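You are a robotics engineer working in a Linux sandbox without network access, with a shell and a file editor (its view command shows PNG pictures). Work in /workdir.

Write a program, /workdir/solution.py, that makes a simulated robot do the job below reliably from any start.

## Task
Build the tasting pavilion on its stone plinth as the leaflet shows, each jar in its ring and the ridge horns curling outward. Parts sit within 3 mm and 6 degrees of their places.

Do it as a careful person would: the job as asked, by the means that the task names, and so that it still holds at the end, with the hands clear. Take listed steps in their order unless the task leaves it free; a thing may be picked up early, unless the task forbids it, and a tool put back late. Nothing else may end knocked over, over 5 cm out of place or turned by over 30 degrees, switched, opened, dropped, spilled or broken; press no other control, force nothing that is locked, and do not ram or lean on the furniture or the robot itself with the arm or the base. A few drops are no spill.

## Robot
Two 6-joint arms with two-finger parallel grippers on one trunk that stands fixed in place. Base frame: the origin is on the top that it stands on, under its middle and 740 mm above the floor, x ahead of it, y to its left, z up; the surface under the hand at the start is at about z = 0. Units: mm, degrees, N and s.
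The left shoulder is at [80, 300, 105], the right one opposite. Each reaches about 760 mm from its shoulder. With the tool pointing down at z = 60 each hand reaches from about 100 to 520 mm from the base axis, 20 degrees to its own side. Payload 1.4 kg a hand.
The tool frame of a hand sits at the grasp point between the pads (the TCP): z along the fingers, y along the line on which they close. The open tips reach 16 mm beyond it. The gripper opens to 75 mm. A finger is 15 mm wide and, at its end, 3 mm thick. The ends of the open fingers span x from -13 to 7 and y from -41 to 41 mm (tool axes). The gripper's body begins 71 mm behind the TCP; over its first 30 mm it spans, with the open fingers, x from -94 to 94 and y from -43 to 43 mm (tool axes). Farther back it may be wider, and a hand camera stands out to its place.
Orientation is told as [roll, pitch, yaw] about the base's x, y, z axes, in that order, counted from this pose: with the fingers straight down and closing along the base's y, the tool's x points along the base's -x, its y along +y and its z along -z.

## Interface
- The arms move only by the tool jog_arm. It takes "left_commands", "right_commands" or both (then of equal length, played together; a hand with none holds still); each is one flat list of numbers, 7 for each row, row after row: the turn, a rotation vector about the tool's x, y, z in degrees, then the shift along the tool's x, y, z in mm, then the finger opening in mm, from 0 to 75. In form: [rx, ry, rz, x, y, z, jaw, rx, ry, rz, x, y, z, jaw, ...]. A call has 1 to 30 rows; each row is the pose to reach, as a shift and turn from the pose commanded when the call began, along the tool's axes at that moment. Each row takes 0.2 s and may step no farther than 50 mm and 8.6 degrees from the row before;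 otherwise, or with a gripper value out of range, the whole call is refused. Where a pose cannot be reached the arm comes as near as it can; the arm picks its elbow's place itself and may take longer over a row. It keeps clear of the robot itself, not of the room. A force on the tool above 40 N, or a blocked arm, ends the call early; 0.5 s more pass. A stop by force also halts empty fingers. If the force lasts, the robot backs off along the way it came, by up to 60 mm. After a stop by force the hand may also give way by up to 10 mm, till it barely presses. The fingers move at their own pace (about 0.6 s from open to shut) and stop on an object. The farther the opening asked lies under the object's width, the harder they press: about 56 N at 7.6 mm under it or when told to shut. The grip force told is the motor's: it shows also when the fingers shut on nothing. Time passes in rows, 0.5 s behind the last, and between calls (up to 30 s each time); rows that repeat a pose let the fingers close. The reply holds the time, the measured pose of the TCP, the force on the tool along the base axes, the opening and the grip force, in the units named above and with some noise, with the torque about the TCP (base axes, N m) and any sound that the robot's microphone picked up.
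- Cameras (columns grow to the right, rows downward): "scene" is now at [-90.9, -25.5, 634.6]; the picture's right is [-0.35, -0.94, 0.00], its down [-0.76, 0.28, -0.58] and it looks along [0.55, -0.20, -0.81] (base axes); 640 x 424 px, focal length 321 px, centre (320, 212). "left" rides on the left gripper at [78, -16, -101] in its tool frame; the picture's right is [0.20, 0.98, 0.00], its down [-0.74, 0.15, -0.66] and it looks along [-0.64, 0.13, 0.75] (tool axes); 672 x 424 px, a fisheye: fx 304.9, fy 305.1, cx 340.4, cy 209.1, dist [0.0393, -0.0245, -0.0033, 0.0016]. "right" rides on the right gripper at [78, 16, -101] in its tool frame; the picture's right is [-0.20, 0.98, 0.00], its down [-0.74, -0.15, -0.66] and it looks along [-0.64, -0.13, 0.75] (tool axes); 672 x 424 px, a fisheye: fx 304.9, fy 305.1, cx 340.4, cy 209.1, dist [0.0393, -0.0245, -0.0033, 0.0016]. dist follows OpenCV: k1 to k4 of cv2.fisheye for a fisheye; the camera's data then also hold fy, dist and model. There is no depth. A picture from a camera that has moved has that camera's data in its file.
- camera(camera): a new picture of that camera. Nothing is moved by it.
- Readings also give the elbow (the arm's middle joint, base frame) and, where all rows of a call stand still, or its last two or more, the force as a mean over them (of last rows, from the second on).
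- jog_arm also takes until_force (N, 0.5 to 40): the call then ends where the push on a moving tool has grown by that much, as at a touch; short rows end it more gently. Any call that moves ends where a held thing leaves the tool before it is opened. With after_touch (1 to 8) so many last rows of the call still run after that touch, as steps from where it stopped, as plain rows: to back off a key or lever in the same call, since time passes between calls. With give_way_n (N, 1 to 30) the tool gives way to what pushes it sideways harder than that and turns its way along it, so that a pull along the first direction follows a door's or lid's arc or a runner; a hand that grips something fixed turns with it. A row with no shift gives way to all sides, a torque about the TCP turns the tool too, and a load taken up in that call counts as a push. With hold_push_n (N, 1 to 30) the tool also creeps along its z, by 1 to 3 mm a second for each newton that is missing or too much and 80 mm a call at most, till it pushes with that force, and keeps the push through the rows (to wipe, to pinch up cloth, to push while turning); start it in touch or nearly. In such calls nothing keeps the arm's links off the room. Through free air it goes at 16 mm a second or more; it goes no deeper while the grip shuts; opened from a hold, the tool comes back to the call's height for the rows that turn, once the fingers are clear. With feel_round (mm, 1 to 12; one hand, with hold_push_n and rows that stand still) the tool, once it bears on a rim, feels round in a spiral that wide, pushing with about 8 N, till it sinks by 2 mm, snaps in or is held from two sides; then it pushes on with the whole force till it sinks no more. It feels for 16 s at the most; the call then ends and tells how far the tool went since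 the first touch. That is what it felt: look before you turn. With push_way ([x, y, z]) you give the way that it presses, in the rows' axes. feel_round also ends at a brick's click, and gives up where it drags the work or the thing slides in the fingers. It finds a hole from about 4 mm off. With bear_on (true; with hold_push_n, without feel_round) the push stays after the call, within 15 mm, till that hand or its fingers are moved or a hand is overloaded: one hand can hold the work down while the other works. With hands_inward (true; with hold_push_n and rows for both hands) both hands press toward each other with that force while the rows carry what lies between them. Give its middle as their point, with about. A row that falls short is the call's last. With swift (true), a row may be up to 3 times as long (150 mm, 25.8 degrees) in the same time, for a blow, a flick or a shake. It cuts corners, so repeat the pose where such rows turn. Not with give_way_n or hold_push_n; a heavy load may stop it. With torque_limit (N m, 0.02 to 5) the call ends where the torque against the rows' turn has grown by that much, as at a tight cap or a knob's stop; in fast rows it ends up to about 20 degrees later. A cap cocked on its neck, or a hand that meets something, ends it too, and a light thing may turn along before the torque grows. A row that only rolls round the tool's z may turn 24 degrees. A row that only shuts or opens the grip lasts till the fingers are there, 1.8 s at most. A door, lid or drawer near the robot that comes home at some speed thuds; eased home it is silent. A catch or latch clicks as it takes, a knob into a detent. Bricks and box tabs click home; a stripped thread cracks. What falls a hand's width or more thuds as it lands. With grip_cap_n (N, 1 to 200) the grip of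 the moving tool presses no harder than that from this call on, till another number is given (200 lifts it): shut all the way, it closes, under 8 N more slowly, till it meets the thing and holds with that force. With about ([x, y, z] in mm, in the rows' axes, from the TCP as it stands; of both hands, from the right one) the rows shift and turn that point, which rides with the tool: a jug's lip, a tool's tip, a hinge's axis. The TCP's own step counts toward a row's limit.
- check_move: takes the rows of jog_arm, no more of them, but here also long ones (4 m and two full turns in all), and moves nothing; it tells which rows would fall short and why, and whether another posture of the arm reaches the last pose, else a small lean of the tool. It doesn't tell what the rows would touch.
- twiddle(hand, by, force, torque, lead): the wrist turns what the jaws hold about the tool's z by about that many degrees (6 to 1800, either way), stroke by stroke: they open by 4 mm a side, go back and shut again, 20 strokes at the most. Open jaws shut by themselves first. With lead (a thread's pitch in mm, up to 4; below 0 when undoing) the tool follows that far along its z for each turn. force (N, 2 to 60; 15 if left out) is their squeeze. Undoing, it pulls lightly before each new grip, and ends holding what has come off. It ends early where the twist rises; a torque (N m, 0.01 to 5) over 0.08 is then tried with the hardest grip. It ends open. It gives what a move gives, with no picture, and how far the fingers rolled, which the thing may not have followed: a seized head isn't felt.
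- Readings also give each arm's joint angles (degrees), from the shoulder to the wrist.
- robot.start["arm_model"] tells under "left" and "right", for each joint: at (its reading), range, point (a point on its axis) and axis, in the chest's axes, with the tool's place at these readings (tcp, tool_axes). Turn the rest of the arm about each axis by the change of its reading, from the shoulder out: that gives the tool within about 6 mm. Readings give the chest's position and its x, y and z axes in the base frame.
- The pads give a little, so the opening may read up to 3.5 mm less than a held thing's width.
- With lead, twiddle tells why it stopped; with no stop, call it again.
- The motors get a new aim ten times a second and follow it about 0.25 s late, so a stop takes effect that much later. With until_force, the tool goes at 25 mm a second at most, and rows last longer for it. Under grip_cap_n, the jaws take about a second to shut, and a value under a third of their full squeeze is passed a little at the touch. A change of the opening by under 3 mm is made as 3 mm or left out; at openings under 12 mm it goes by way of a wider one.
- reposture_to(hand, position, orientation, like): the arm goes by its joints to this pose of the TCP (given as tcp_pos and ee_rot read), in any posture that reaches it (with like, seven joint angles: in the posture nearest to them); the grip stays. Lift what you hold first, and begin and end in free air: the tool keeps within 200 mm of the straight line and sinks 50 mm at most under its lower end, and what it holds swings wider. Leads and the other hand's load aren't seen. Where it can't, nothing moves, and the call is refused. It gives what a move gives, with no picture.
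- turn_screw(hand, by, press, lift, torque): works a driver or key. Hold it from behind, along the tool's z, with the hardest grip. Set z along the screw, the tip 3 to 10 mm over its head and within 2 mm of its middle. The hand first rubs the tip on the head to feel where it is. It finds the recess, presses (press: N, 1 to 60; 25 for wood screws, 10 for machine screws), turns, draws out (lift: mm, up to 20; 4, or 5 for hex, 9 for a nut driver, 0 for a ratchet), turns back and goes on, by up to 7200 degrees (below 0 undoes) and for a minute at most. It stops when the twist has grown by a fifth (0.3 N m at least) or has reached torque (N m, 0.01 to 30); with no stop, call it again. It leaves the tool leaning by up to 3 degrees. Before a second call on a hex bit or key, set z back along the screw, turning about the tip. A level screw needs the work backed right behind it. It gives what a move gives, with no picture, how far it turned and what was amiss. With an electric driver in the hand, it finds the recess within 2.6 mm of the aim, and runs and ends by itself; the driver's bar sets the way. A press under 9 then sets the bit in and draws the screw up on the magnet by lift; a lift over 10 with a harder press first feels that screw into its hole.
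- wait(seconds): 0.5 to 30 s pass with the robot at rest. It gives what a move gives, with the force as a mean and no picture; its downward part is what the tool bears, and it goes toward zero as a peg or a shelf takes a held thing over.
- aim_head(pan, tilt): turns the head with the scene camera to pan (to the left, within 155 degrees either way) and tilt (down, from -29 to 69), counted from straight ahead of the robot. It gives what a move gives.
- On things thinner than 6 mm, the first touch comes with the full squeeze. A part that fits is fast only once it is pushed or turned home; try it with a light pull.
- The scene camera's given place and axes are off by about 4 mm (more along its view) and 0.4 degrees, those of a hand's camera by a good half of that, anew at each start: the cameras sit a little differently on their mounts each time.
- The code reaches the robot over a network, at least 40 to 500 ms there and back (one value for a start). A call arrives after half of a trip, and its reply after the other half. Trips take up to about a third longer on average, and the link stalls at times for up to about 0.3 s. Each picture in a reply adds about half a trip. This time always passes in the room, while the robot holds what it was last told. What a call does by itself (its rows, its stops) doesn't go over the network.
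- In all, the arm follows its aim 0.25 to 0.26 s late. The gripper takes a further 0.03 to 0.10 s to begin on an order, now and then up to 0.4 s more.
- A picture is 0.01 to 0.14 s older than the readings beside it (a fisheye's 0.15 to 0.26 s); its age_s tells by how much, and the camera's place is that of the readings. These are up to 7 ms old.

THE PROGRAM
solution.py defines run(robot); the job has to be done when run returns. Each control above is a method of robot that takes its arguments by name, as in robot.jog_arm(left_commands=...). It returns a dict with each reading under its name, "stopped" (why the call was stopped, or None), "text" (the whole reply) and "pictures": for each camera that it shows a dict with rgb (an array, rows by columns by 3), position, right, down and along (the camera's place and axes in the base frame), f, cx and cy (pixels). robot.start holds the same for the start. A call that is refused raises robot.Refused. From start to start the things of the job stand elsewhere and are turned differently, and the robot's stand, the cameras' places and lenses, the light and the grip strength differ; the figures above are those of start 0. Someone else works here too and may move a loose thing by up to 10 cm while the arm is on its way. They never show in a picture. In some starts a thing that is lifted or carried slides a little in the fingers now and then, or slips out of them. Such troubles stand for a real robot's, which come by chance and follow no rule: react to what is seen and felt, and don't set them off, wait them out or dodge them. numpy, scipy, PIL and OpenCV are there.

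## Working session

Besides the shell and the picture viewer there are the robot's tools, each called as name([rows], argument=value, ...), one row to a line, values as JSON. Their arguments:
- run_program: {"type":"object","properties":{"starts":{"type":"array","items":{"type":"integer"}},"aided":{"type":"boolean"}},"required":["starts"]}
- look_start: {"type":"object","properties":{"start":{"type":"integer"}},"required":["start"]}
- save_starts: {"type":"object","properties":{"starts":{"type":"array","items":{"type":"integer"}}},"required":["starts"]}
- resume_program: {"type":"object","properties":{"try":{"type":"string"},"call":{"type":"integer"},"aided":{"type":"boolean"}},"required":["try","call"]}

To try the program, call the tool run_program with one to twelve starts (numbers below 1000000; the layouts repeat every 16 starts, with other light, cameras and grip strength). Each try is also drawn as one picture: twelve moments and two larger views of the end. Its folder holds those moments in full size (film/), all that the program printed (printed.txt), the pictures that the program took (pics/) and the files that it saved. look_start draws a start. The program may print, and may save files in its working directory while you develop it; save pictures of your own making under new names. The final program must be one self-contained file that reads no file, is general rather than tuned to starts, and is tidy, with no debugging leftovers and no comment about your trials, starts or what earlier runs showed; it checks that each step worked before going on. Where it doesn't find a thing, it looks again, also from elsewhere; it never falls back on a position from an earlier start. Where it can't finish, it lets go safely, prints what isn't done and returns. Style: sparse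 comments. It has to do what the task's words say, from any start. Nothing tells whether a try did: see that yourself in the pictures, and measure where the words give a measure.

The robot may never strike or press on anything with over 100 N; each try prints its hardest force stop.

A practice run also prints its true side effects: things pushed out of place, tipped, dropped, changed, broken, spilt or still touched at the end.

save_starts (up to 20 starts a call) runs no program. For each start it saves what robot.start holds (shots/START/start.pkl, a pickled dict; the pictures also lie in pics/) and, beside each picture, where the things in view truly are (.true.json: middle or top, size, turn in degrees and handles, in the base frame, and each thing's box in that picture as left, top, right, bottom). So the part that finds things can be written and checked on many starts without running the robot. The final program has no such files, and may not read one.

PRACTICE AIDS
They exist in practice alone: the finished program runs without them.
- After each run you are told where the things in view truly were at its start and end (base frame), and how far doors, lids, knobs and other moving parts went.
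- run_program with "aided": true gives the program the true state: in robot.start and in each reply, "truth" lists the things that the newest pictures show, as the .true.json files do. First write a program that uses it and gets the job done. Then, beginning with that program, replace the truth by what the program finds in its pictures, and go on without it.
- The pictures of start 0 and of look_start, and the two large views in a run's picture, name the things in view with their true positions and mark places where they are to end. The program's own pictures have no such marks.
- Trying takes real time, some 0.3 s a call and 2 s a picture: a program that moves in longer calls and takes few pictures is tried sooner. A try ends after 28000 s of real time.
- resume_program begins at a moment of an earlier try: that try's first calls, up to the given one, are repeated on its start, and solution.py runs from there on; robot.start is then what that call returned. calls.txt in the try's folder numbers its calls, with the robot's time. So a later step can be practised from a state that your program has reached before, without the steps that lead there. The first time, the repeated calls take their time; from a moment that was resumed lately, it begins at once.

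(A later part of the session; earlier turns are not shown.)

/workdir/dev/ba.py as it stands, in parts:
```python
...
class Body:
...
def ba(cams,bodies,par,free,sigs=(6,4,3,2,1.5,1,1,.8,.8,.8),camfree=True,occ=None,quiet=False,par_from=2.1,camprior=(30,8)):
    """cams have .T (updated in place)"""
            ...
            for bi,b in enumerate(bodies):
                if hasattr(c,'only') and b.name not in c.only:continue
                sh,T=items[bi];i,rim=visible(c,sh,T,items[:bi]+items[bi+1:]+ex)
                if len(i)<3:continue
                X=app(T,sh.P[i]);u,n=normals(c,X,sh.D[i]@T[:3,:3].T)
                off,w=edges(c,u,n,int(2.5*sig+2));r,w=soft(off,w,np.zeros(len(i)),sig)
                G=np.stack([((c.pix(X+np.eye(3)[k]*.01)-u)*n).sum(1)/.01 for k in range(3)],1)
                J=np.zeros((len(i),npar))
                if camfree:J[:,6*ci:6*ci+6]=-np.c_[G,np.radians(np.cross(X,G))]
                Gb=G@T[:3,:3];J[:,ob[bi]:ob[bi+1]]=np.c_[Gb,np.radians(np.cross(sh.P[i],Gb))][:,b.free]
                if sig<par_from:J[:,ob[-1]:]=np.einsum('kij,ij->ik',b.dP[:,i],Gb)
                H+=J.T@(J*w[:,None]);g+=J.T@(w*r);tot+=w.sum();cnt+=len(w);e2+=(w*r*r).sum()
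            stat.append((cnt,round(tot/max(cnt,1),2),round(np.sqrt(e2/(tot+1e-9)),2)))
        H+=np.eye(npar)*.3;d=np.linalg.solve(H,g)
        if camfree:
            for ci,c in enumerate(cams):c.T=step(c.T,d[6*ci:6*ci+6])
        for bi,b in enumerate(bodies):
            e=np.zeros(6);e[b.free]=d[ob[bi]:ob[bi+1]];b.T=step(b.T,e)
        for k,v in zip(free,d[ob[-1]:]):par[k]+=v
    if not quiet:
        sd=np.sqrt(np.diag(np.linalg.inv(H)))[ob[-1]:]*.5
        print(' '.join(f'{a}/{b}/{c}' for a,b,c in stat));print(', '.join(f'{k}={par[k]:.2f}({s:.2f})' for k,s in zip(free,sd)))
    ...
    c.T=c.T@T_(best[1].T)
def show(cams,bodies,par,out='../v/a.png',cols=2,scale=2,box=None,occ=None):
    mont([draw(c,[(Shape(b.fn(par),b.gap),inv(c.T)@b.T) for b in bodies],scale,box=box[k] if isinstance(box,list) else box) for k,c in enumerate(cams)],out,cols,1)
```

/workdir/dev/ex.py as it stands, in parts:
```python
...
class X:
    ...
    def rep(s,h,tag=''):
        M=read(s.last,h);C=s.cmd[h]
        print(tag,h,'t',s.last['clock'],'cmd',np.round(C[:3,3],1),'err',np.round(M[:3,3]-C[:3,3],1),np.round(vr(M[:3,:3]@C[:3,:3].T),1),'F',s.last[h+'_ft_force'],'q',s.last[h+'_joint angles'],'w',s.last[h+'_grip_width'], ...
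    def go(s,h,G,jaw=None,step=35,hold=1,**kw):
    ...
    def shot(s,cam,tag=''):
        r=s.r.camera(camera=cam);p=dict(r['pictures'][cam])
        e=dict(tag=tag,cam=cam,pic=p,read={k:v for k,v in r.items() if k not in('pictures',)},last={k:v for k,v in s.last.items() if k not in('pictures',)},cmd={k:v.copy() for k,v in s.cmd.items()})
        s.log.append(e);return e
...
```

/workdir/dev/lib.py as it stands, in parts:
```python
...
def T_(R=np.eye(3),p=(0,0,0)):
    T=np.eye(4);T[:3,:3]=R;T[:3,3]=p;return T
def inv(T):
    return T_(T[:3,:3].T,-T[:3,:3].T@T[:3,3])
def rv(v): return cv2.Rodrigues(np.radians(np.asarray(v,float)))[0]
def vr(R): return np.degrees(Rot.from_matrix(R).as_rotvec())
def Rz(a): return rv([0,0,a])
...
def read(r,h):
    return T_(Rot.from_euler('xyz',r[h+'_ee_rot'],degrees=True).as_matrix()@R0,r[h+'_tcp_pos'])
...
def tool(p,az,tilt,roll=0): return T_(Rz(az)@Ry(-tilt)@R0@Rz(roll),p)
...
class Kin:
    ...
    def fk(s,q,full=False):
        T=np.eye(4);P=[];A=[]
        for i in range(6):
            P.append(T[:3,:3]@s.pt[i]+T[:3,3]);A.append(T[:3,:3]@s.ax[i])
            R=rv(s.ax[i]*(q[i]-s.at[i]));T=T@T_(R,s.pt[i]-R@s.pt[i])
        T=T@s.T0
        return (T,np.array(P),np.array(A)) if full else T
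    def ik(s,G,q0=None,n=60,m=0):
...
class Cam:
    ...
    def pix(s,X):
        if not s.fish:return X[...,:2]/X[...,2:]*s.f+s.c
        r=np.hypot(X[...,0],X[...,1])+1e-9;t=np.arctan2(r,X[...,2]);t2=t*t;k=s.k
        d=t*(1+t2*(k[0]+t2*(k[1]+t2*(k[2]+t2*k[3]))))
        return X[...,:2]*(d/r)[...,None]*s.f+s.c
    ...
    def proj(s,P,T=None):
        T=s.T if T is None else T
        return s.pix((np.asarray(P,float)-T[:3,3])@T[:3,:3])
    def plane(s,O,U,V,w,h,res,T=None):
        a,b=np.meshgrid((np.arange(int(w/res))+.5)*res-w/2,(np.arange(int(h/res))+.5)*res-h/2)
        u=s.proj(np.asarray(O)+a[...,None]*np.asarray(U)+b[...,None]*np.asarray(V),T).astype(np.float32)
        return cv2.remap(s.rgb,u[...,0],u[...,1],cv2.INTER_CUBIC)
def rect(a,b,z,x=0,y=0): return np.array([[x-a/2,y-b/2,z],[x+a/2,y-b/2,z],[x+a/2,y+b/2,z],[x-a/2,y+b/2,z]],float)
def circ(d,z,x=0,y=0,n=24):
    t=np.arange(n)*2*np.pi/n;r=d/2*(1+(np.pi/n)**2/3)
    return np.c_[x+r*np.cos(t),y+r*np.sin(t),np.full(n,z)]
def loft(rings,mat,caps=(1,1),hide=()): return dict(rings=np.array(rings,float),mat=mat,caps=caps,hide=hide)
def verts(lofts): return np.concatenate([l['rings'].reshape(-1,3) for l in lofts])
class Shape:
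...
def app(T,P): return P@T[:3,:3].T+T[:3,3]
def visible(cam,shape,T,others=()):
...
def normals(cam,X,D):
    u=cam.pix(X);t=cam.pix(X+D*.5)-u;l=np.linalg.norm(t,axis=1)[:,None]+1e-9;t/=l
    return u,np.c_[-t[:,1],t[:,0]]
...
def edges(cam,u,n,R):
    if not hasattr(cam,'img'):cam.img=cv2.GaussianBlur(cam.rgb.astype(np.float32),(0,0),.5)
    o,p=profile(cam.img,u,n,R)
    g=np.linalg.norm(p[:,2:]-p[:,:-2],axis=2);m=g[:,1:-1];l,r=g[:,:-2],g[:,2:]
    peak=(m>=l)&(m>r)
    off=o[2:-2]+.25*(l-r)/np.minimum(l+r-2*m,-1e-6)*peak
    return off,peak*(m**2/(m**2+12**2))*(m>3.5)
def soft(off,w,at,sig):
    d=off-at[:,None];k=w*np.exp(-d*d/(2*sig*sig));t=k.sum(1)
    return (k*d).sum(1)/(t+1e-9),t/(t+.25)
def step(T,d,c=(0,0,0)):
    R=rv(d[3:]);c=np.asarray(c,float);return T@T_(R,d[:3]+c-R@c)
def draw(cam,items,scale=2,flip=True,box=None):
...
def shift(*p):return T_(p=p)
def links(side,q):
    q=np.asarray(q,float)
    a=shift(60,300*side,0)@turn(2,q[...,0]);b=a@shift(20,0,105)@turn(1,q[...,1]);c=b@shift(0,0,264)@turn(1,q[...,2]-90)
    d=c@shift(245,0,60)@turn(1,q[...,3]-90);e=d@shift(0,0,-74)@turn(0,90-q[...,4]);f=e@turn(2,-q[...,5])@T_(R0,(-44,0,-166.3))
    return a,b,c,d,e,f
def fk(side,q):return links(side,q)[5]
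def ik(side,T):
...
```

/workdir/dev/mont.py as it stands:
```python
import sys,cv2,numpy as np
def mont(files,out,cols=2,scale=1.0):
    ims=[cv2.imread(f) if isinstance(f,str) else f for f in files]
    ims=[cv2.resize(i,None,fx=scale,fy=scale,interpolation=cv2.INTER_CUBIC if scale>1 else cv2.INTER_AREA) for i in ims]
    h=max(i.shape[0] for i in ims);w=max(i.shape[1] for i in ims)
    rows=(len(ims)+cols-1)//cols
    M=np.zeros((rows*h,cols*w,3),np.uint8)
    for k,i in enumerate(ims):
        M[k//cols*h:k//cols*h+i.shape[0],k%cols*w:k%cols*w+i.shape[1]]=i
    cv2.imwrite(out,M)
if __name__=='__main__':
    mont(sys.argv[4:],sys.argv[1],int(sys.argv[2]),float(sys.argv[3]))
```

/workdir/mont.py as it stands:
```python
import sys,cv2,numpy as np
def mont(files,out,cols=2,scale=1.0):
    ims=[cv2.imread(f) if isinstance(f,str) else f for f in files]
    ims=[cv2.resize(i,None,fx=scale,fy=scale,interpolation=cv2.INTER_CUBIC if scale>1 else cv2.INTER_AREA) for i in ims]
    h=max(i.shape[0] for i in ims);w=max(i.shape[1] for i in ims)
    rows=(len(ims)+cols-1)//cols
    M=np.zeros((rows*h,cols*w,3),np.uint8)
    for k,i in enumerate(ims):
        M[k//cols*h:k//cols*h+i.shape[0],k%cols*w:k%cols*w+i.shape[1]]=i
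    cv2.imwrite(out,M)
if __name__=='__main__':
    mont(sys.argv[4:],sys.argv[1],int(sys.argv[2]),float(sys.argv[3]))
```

```bash
cd /workdir/dev; cat > t2.py <<'E'
from ba import *
from scipy.optimize import least_squares
L=pickle.load(open('../runs/003_start0/log.pkl','rb'))
ids,Ts,T0=pickle.load(open('cal0.pkl','rb'))
Mt=T_(rv([-29.53,-36.3,96.8]),[78.4,16,-100.9])
Q=np.array([ik(-1,T@inv(Mt))[0] for T in T0]);Ts=np.array(Ts)
def grav(q):
    a,b,c,d,e,f=links(-1,q);P=[a[:3,3],b[:3,3],c[:3,3],d[:3,3],e[:3,3],e[:3,3]];A=[a[:3,2],b[:3,1],c[:3,1],d[:3,1],-e[:3,0],-e[:3,2]]
    pts=[(P[1]+P[2])/2,(P[2]+P[3])/2,P[3],app(d,np.array([60,0,-74.])),app(f,np.array([-40,0,-110.]))];ms=[1.5,1.,.4,.4,.8];par=[1,2,3,3,5]
    return np.array([sum(m*9.81e-3*np.cross(p-P[j],[0,0,-1])@A[j] for p,m,o in zip(pts,ms,par) if o>=j) for j in range(6)])
G=np.array([grav(q) for q in Q]);print(G.mean(0),G.std(0))
def res(x,w):
    F=step(np.eye(4),x[12:18],[307,-300,0])@fk(-1,Q+x[:6]+x[18:24]*G)@step(Mt,x[6:12])
    r=np.array([np.r_[app(f,np.array([0,0,200.]))-app(T,np.array([0,0,200.])),3*vr(f[:3,:3]@T[:3,:3].T)] for f,T in zip(F,Ts)])
    res.r=r
    return np.r_[np.ravel(r),x*np.r_[[.05]*6,[.03]*3,[.5]*3,[w[0]]*3,[w[1]]*3,[w[2]]*6]]
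for w in((10,100,100),(.02,100,100),(.02,.1,100),(10,100,.2),(.02,100,.2),(.02,.1,.2)):
    s=least_squares(res,np.zeros(24),args=(w,),loss='soft_l1');res(s.x,w);print(w,res.r.std(0),res.r.mean(0),*s.x.reshape(4,6))
E
python3 t2.py
```

```text
[0.   2.37 5.51 0.41 0.03 0.  ] [0.   1.84 0.12 0.18 0.06 0.  ]
(10, 100, 100) [0.73 0.73 0.71 0.4  0.4  0.24] [-0.23 -0.19  0.12  0.18 -0.03  0.07] [ 0.34  0.02  0.5   0.2  -0.67 -3.3 ] [ 1.96 -0.35  7.   -0.28 -0.08 -0.13] [ 0.04  0.03 -0.01 -0.    0.   -0.  ] [-0.   -0.01  0.    0.   -0.    0.  ]
(0.02, 100, 100) [0.24 0.38 0.33 0.23 0.3  0.24] [-0.01 -0.   -0.02  0.05  0.04  0.  ] [-0.45 -0.5   0.48  0.78 -0.67 -4.08] [ 1.    1.25  3.57 -0.29  0.02 -0.04] [ 4.13  3.73 -4.81 -0.   -0.   -0.  ] [-0. -0.  0.  0. -0.  0.]
(0.02, 0.1, 100) [0.22 0.36 0.32 0.21 0.27 0.23] [-0.   -0.   -0.01  0.01  0.01  0.  ] [-0.12 -0.28  0.53  0.74 -0.73 -4.05] [ 0.95  1.62  3.5  -0.22  0.06 -0.01] [ 4.64  1.75 -3.87 -0.13 -0.28 -0.34] [-0.  0.  0.  0.  0.  0.]
(10, 100, 0.2) [0.39 0.66 0.49 0.45 0.62 0.24] [-0.11 -0.16  0.05  0.18 -0.01  0.07] [ 0.33  0.14 -2.02  0.48 -0.64 -3.31] [ 1.98 -1.97  8.45 -0.32 -0.05 -0.1 ] [ 0.03  0.03 -0.01 -0.    0.   -0.  ] [-0.   -0.03  0.37  0.46  0.42 -0.05]
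(0.02, 100, 0.2) [0.23 0.38 0.32 0.22 0.3  0.24] [-0.   -0.   -0.01  0.04  0.03  0.  ] [-0.45 -0.41 -0.67  0.91 -0.66 -4.08] [ 0.99  1.06  3.88 -0.29  0.03 -0.04] [ 3.78  3.74 -5.03 -0.   -0.   -0.  ] [-0.   -0.01  0.18 -0.09 -0.14  0.6 ]
(0.02, 0.1, 0.2) [0.19 0.35 0.33 0.19 0.28 0.23] [-0.   -0.   -0.01  0.01  0.01  0.  ] [-0.13 -0.15 -0.25  0.78 -0.73 -4.07] [ 0.94  0.74  4.54 -0.17  0.08  0.01] [ 5.17  1.74 -1.9  -0.13 -0.53 -0.34] [ 0.    0.02  0.13  0.16  1.11 -0.12]
```

```bash
cd /workdir/dev; cat > t4.py <<'E'
from ba import *
L=pickle.load(open('../runs/003_start0/log.pkl','rb'))
MOUNT={'right':T_(rv([-29.53,-36.3,96.8]),[78.4,16,-100.9]),'left':T_(rv([-34.35,-27.99,74.7]),[77.1,-17,-100.4])}
P=dict(f0=5.5,f1=6,f2=6.8,b0=-6,b1=-32,b2=-70,i0=0,i2=2.3,o0=2,o1=7.5,o2=25,z0=16,z1=-10,z2=-52,e1=0)
def finger(p):
    t=(p['z0']-p['z1'])/(p['z0']-p['z2']);i1=p['i0']+t*(p['i2']-p['i0']);f1=p['f0']+t*(p['f2']-p['f0']);b1=p['b0']+t*(p['b2']-p['b0'])
    R=[[[b,i,z],[f,i,z],[f,o,z],[b,i+2,z]] for f,b,i,o,z in((p['f2'],p['b2'],p['i2'],p['o2'],p['z2']),(f1,b1,i1,p['o1'],p['z1']),(p['f0'],p['b0'],p['i0'],p['o0'],p['z0']))]
    return [loft(R,'dark',(0,1),hide=(0,))]
def finger2(p):
    l=finger(p)[0];l['rings']=(l['rings']*[1,-1,1])[:,::-1];return [l]
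def fit(views,T,P,free,sigs):
    for sig in sigs:
        H=np.eye(6+len(free))*.02;g=np.zeros(len(H));st=[]
        for fn,sg in((finger,1),(finger2,-1)):
            sh=Shape(fn(P),1.5);dP=np.array([(sh.pts(verts(fn({**P,k:P[k]+.01})))-sh.P)/.01 for k in free]).reshape(len(free),len(sh.P),3)
            for c,w in views:
                Tb=inv(T)@shift(0,sg*w/2,0);i,_=visible(c,sh,Tb);i=i[sh.P[i,2]>-45]
                X=app(Tb,sh.P[i]);u,n=normals(c,X,sh.D[i]@Tb[:3,:3].T);off,wt=edges(c,u,n,int(2.5*sig+2));r,wt=soft(off,wt,np.zeros(len(i)),sig)
                G=np.stack([((c.pix(X+np.eye(3)[k]*.01)-u)*n).sum(1)/.01 for k in range(3)],1)
                J=np.c_[-G,-np.radians(np.cross(X,G)),np.einsum('kij,ij->ik',dP[:,i],G@Tb[:3,:3])]
                H+=J.T@(J*wt[:,None]);g+=J.T@(wt*r);st+=list(zip(wt,r))
        H[3:6,3:6]+=np.eye(3)*(3000 if sig>2 else 5)
        d=np.linalg.solve(H,g);T=step(T,d[:6])
        for k,v in zip(free,d[6:]):P[k]+=v
    st=np.array(st);return T,st[:,0].mean(),np.sqrt((st[:,0]*st[:,1]**2).mean())
dl=lambda h,T:np.r_[(inv(MOUNT[h])@T)[:3,3],vr((inv(MOUNT[h])@T)[:3,:3])]
for h,ids in(('left',range(7,12)),('right',range(0,5))):
    views=[(Cam(L[i]['pic']),L[i]['last'][h+'_grip_width']) for i in ids]
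    T,*s=fit(views,step(MOUNT[h],[0,0,8,0,0,0]),P,[],(5,4,3,3,2.5));print(dl(h,T),s)
    T,*s=fit(views,T,P,[k for k in P if k not in('z0','f0','z2','e1')],(2.5,2.5,2,2,2,1.5,1.5,1,1,1,1,.8,.8));print(dl(h,T),s,{k:round(float(v),2) for k,v in P.items()})
c=views[0][0];cv2.imwrite('../v/a.png',(255*(draw(c,[(Shape(finger(P),2),inv(T)@shift(0,37.55,0)),(Shape(finger2(P),2),inv(T)@shift(0,-37.55,0))],3,box=(90,90,560,290))/255.)**.6).astype(np.uint8))
for s in range(16):
    S=pickle.load(open(f'../shots/{s}/start.pkl','rb'))
    for h in MOUNT:
        T,*st=fit([(Cam(S['pictures'][h]),S[h+'_grip_width'])],step(MOUNT[h],[0,0,4,0,0,0]),P,[],(8,8,6,5,4,3,2.5,2,1.5,1,1));print(dl(h,T),np.array(st),end='   ')
    print()
E
python3 t4.py
```

```text
[-1.34 -0.44  5.   -0.1   0.21 -0.03] [np.float64(0.7522989092478634), np.float64(0.7279942028331646)]
[-1.96  2.28  4.    0.66  0.4   0.06] [np.float64(0.7333043263996198), np.float64(0.2862760960696401)] {'f0': 5.5, 'f1': 6.0, 'f2': 4.73, 'b0': -6.89, 'b1': -32.0, 'b2': -69.94, 'i0': -0.38, 'i2': 3.26, 'o0': 2.82, 'o1': 7.55, 'o2': 24.88, 'z0': 16.0, 'z1': -10.47, 'z2': -52.0, 'e1': 0.0}
[ 1.29  0.52  7.17  0.16  0.01 -0.13] [np.float64(0.7708959805734458), np.float64(0.4696760138306684)]
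[ 1.49  4.15  7.03  1.79 -0.05 -0.32] [np.float64(0.7295836775055559), np.float64(0.2991058271341487)] {'f0': 5.5, 'f1': 6.0, 'f2': 3.57, 'b0': -6.93, 'b1': -32.0, 'b2': -71.7, 'i0': -0.36, 'i2': 3.19, 'o0': 2.89, 'o1': 7.53, 'o2': 24.69, 'z0': 16.0, 'z1': -10.68, 'z2': -52.0, 'e1': 0.0}
[ 1.75  4.13  6.86  1.73 -0.14 -0.28] [0.64 0.28]   [-2.71  5.08  4.19  1.76  0.7   0.32] [0.57 0.29]   
[ 2.74  4.85  1.35  1.87 -0.39  0.02] [0.62 0.31]   [ 4.35  3.14 -2.23  1.6   0.35  0.48] [0.62 0.27]   
[-0.18  3.08 -0.18  1.8   0.01 -0.  ] [0.61 0.26]   [-0.43  3.8  -1.01  1.82  0.2   0.36] [0.55 0.32]   
[ 2.4   2.48  6.67  1.83  0.02 -0.25] [0.59 0.26]   [2.64 4.25 4.5  1.94 0.84 0.54] [0.57 0.27]   
[ 4.71  3.75  4.57  2.17 -0.05  0.01] [0.62 0.3 ]   [-1.43  3.27  0.54  1.84  0.87  0.23] [0.53 0.3 ]   
[-1.37  5.17  8.1   1.95 -0.17  0.14] [0.62 0.28]   [1.2  2.61 4.   2.05 0.35 0.16] [0.56 0.28]   
[ 0.81  3.97  7.43  1.86 -0.17 -0.61] [0.61 0.27]   [-1.17  5.07  1.56  1.89  0.56  0.18] [0.55 0.28]   
[ 3.64  5.13  5.52  1.77 -0.42 -0.14] [0.58 0.26]   [3.02 1.75 1.5  1.24 0.62 0.35] [0.56 0.27]   
[ 0.73  3.39  4.39  1.77 -0.23  0.07] [0.63 0.27]   [ 2.92  3.58  3.89  1.69 -0.09  0.5 ] [0.6  0.32]   
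[-1.37  4.67 -4.98  1.89 -0.1  -0.57] [0.58 0.29]   [-0.02  3.54  2.23  2.06  0.63  0.18] [0.57 0.28]   
[ 0.67  2.76  1.    1.89 -0.18 -0.12] [0.66 0.28]   [-1.15  1.66 -0.45  1.91  0.72  0.13] [0.6  0.25]   
[ 2.6   3.96 -1.24  1.71 -0.26  0.08] [0.63 0.25]   [-0.35  1.73 -1.66 -0.64  0.52 -0.16] [0.42 0.51]   
[ 0.68  2.76  4.7   1.77 -0.41 -0.27] [0.67 0.28]   [-2.14  3.44  3.78  1.7   0.51  0.49] [0.57 0.3 ]   
[ 1.19  5.39  5.11  2.   -0.14 -0.21] [0.58 0.29]   [-2.28  1.38  0.74  2.21  0.87  0.19] [0.56 0.3 ]   
[ 3.26  3.9   6.83  2.05 -0.39 -0.02] [0.68 0.27]   [0.58 2.45 2.95 1.84 0.56 0.18] [0.56 0.28]   
[-0.56  3.18 -2.23  2.02 -0.2  -0.3 ] [0.65 0.29]   [-1.38  1.71  3.91  1.78  0.73  0.13] [0.56 0.25]   
```

View /workdir/v/a.png

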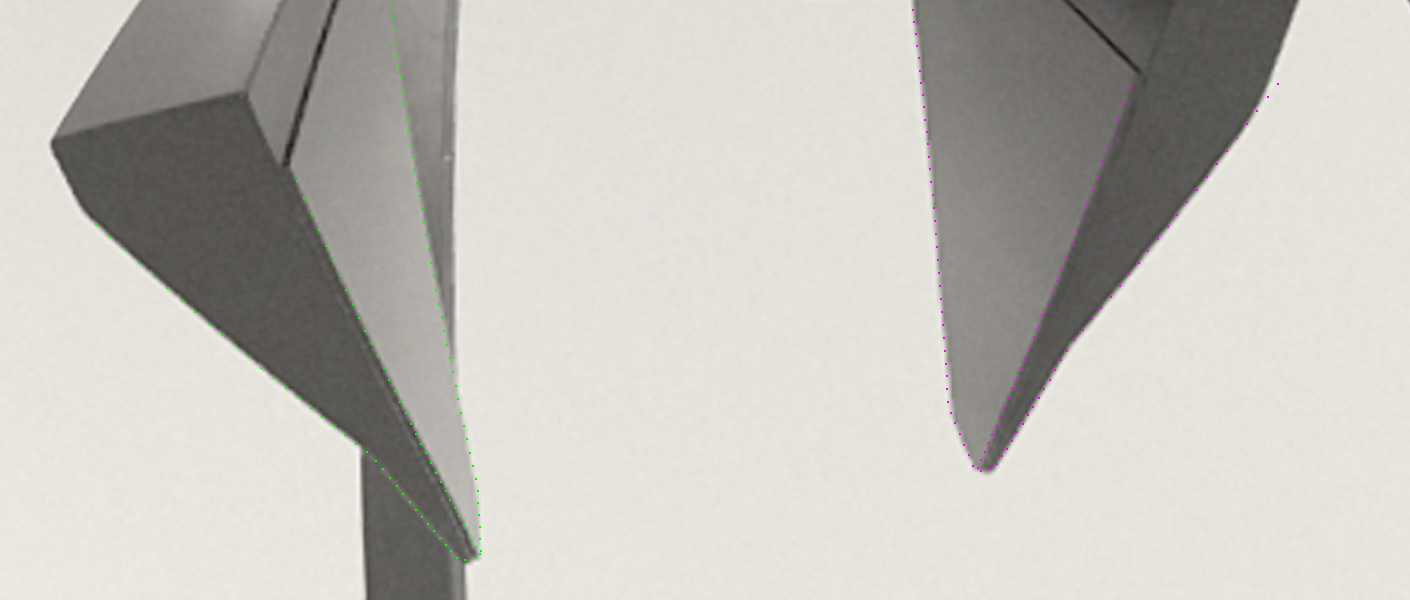

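```bash
cd /workdir/dev; cat >> t4.py <<'E'
G=[]
for s in range(16):
    S=pickle.load(open(f'../shots/{s}/start.pkl','rb'))
    for h in MOUNT:
        T,*st=fit([(Cam(S['pictures'][h]),S[h+'_grip_width'])],step(MOUNT[h],[.7,3.5,2.6,1.85,0,0]),P,[],(8,8,6,5,4,3,2.5,2,1.5,1,1))
        if st[0]>.5:D=MOUNT[h]@inv(T)@shift(0,0,0);G.append(np.r_[D[:3,3],vr(D[:3,:3])])
g=np.mean(G,0);print('GAUGE',g,np.std(G,0));D=T_(rv([0,g[4],0]),[g[0],0,g[2]]);print(app(D,verts(finger(P))).round(1).reshape(3,4,3).tolist())
E
python3 t4.py | tail -2
python3 - <<'E'
import re
s=open('ba.py').read()
s=s.replace("        H+=np.eye(npar)*.3;d=np.linalg.solve(H,g)","""        if camfree:
            for ci,c in enumerate(cams):
                if hasattr(c,'T0'):
                    D=inv(c.T)@c.T0;W=np.r_[[1/c.sd[0]**2]*3,[1/c.sd[1]**2]*3]*2;k=np.arange(6*ci,6*ci+6)
                    H[k,k]+=W;g[k]+=W*np.r_[D[:3,3],vr(D[:3,:3])]
        H+=np.eye(npar)*.3;d=np.linalg.solve(H,g)""")
open('ba.py','w').write(s)
E
cat >> t2.py <<'E'
pickle.dump(s.x,open('calx.pkl','wb'))
x=s.x;out={}
for i,e in enumerate(L):
    if e['cam']=='right':
        q=ik(-1,Cam(e['pic']).T@inv(Mt))[0];F=step(np.eye(4),x[12:18],[307,-300,0])@fk(-1,q+x[:6]+x[18:24]*grav(q));out[i]=(F@step(Mt,x[6:12]),F)
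pickle.dump(out,open('cams3.pkl','wb'))
E
python3 t2.py >/dev/null
cat > parts1.py <<'E'
from lib import *
PW=dict(a=176,b=224,z0=9,z1=12,a2=46,b2=90,z2=46,ca=48,cb=92,z3=60,pa=28,pb=66,pz=46,ua=150,ub=190)
def wide(p):
    return [loft([rect(p['a'],p['b'],p['z0']),rect(p['a'],p['b'],p['z1']),rect(p['a2'],p['b2'],p['z2'])],'tile'),
      loft([rect(p['ca'],p['cb'],p['z2']),rect(p['ca'],p['cb'],p['z3']),rect(p['pa'],p['pb'],p['z3']),rect(p['pa']-3,p['pb']-3,p['z3']-3),rect(p['pa']-3,p['pb']-3,p['pz'])],'teak',(0,0),hide=(3,4))]
PS=dict(a=62,b=104,z0=10,z1=13,a2=16,b2=66,z2=60,ca=16,cb=68,z3=74,hy=24,ha=11,hb=13)
def steep(p):
    return [loft([rect(p['a'],p['b'],p['z0']),rect(p['a'],p['b'],p['z1']),rect(p['a2'],p['b2'],p['z2'])],'tile'),
      loft([rect(p['ca'],p['cb'],p['z2']),rect(p['ca'],p['cb'],p['z3'])],'teak')]+[loft([rect(p['ha']+1,p['hb']+1,p['z3']+.01,0,s*p['hy']),rect(p['ha'],p['hb'],p['z3']+.02,0,s*p['hy']),rect(p['ha'],p['hb'],p['z3']-9,0,s*p['hy'])],'teak',(0,0),hide=(0,2)) for s in(-1,1)]
PJ=dict(d=44,z0=52,z1=63,g=42)
def jar(p): return [loft([circ(p['d'],p['z0']),circ(p['d'],p['z1'])],'lid'),loft([circ(p['g'],0),circ(p['g'],p['z0'])],'glass',hide=(1,))]
E
cat > t5.py <<'E'
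from ba import *
from parts1 import *
L=pickle.load(open('../runs/003_start0/log.pkl','rb'));C=pickle.load(open('cams3.pkl','rb'))
def get(ids):
    o=[]
    for i in ids:
        c=Cam(L[i]['pic']);c.T=C[i][0].copy();c.T0=c.T.copy();c.sd=(.6,.15);c.tool=C[i][1];o.append(c)
    return o
F=np.array([[[-71,4,-54],[7,4,-52],[7,26,-52],[-71,8,-54]],[[-32,1,-11],[7,1,-10],[7,8,-10],[-32,4,-11]],[[-8,-1,17],[7,-1,17],[7,4,17],[-8,3,17]]],float)
FS=[Shape([loft(F,'')]),Shape([loft((F*[1,-1,1])[:,::-1],'')])]
occ=lambda c:[(FS[0],inv(c.T0)@c.tool@shift(0,37.5,0)),(FS[1],inv(c.T0)@c.tool@shift(0,-37.5,0))]
if __name__=='__main__':
    o=[]
    for ids,fn,P,T,fix,sh in((range(49,57),wide,PW,T_(Rz(168+90),[297,-621,0]),('ua','ub','pz'),(0,4)),(range(57,64),steep,PS,T_(Rz(64+90),[562,-542,0]),(),(1,4)),(range(64,68),jar,PJ,T_(p=[503,-306,0]),(),(1,2))):
        cams=get(ids);B=[Body(fn,T,(0,1,5),gap=2)]
        ba(cams,B,P,[k for k in P if k not in fix],sigs=(4,4,3,3,3,2,2,2,1.5,1.5,1.5,1,1,1,.8,.8),occ=occ,par_from=3.1);print(B[0].T[:3,3],vr(B[0].T[:3,:3]))
        for k in sh:
            c=cams[k];u=[671,423]-c.proj(app(B[0].T,np.array([0,0,40.])));x,y=int(np.clip(u[0]-100,0,470)),int(np.clip(u[1]-75,0,274))
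            o.append(draw(c,[(B[0].sh,inv(c.T)@B[0].T)],3,box=(x,y,x+200,y+150)))
    mont(o,'../v/a.png',3,1)
E
python3 t5.py
```

```text
GAUGE [ 1.13 -0.97 -2.2   0.18 -1.92  0.06] [2.55 1.82 2.3  0.18 0.17 0.24]
[[[-68.8, 3.2, -56.6], [6.4, 3.2, -54.0], [6.4, 24.7, -54.0], [-68.8, 5.2, -56.6]], [[-30.8, 1.0, -14.0], [6.2, 1.0, -12.7], [6.2, 7.5, -12.7], [-30.8, 3.0, -14.0]], [[-6.3, -0.4, 13.6], [6.1, -0.4, 14.0], [6.1, 2.9, 14.0], [-6.3, 1.6, 13.6]]]
635/0.74/0.22 717/0.62/0.36 546/0.64/0.49 794/0.64/0.35 589/0.74/0.34 514/0.76/0.23 662/0.65/0.48 652/0.71/0.3
a=177.98(0.13), b=225.94(0.16), z0=8.24(0.15), z1=20.85(0.13), a2=55.48(0.81), b2=96.53(0.76), z2=43.43(0.13), ca=50.45(0.05), cb=92.83(0.08), z3=58.19(0.12), pa=30.06(0.05), pb=64.11(0.08)
[ 296.91 -621.32    0.  ] [  -0.     -0.   -102.05]
453/0.71/0.36 396/0.71/0.28 371/0.73/0.31 380/0.72/0.29 407/0.69/0.35 403/0.67/0.34 413/0.7/0.3
a=61.07(0.17), b=103.62(0.14), z0=11.27(0.20), z1=14.60(0.24), a2=16.02(0.10), b2=66.51(0.10), z2=60.69(0.15), ca=15.83(0.07), cb=63.93(0.09), z3=73.22(0.14), hy=24.06(0.04), ha=15.57(0.13), hb=10.74(0.07)
[ 561.62 -541.37    0.  ] [  0.     0.   153.76]
197/0.75/0.35 197/0.69/0.43 199/0.69/0.41 164/0.76/0.29
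d=44.50(0.07), z0=49.25(0.09), z1=60.42(0.08), g=44.06(0.08)
[ 503.09 -306.44    0.  ] [ 0.    0.   -0.93]
```

View /workdir/v/a.png

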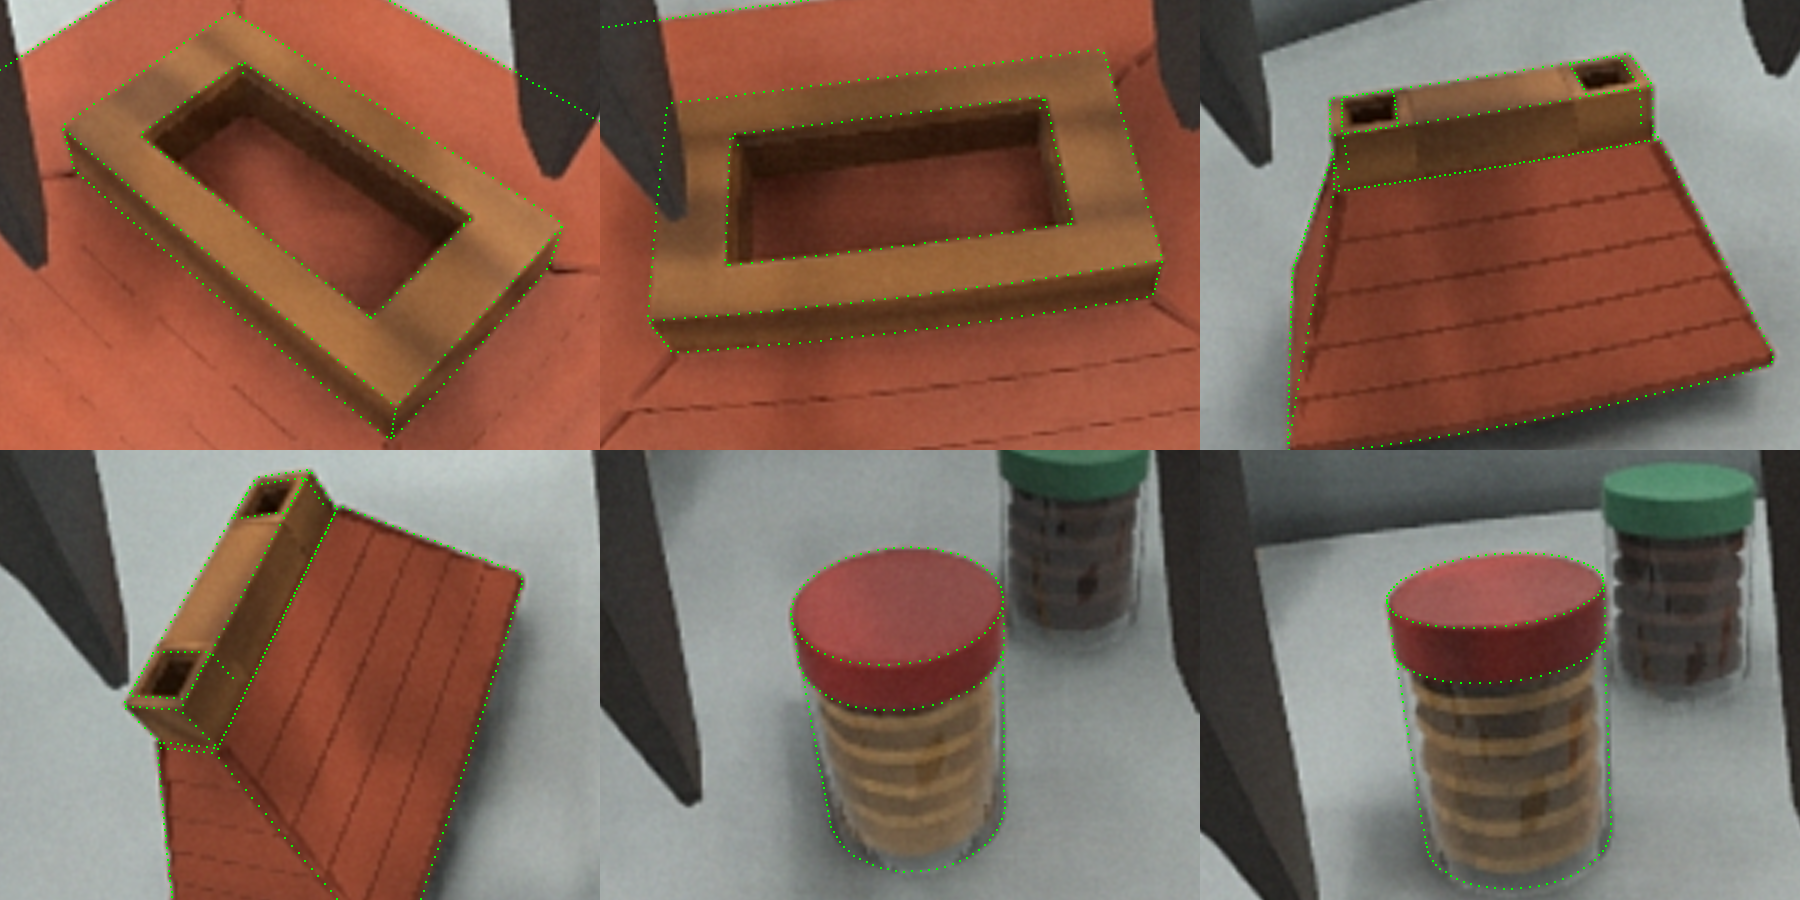

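```bash
cd /workdir/dev; sed -i 's/c.T=C\[i\]\[0\].copy();/c.T=shift(0,0,2.3)@C[i][0];/; s/c.tool=C\[i\]\[1\];/c.tool=shift(0,0,2.3)@C[i][1];/' t5.py; cat > t6.py <<'E'
from t5 import *
def grid(c,O,U,V,w,h,res,st):
    im=np.ascontiguousarray(c.plane(O,U,V,w,h,res)[...,::-1]);O=np.array(O,float)
    for v in range(-300,301,st):
        a=int((v-O@U+w/2)/res);b=int((v-O@V+h/2)/res)
        if 0<=a:im[:,a:a+1][::4]=(255,0,0);cv2.putText(im,str(abs(v)),(a,12),0,.4,(0,0,255))
        if 0<=b:im[b:b+1][:,::4]=(255,0,0);cv2.putText(im,str(abs(v)),(0,b),0,.4,(0,0,255))
    return im
if __name__=='__main__':
    cams=get([72,71,73,75,77,78]);print([c.T[:3,3] for c in cams])
    mont([grid(cams[0],[241,-71,30],[0,-1,0],[0,0,-1],50,50,.09,5),grid(cams[2],[235,-5,30],[0,-1,0],[0,0,-1],50,50,.09,5),grid(cams[1],[241,-71,30],[0,-1,0],[0,0,-1],50,50,.09,5),
      grid(cams[5],[290,-34,130],[.6,-.8,0],[0,0,-1],50,50,.09,5),cv2.resize(L[83]['pic']['rgb'][::-1,::-1,::-1][40:300,200:500],(555,480)),cv2.resize(L[86]['pic']['rgb'][::-1,::-1,::-1][60:400,130:520],(555,480))],'../v/a.png',3,1)
E
python3 t6.py
```

```text
[array([138.57, -79.5 , 170.56]), array([ 165.76, -170.99,  179.53]), array([121.05, -36.39, 145.22]), array([ 132.46, -159.37,  137.85]), array([ 158.  , -151.36,  244.03]), array([ 143.25, -167.86,  174.72])]
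```

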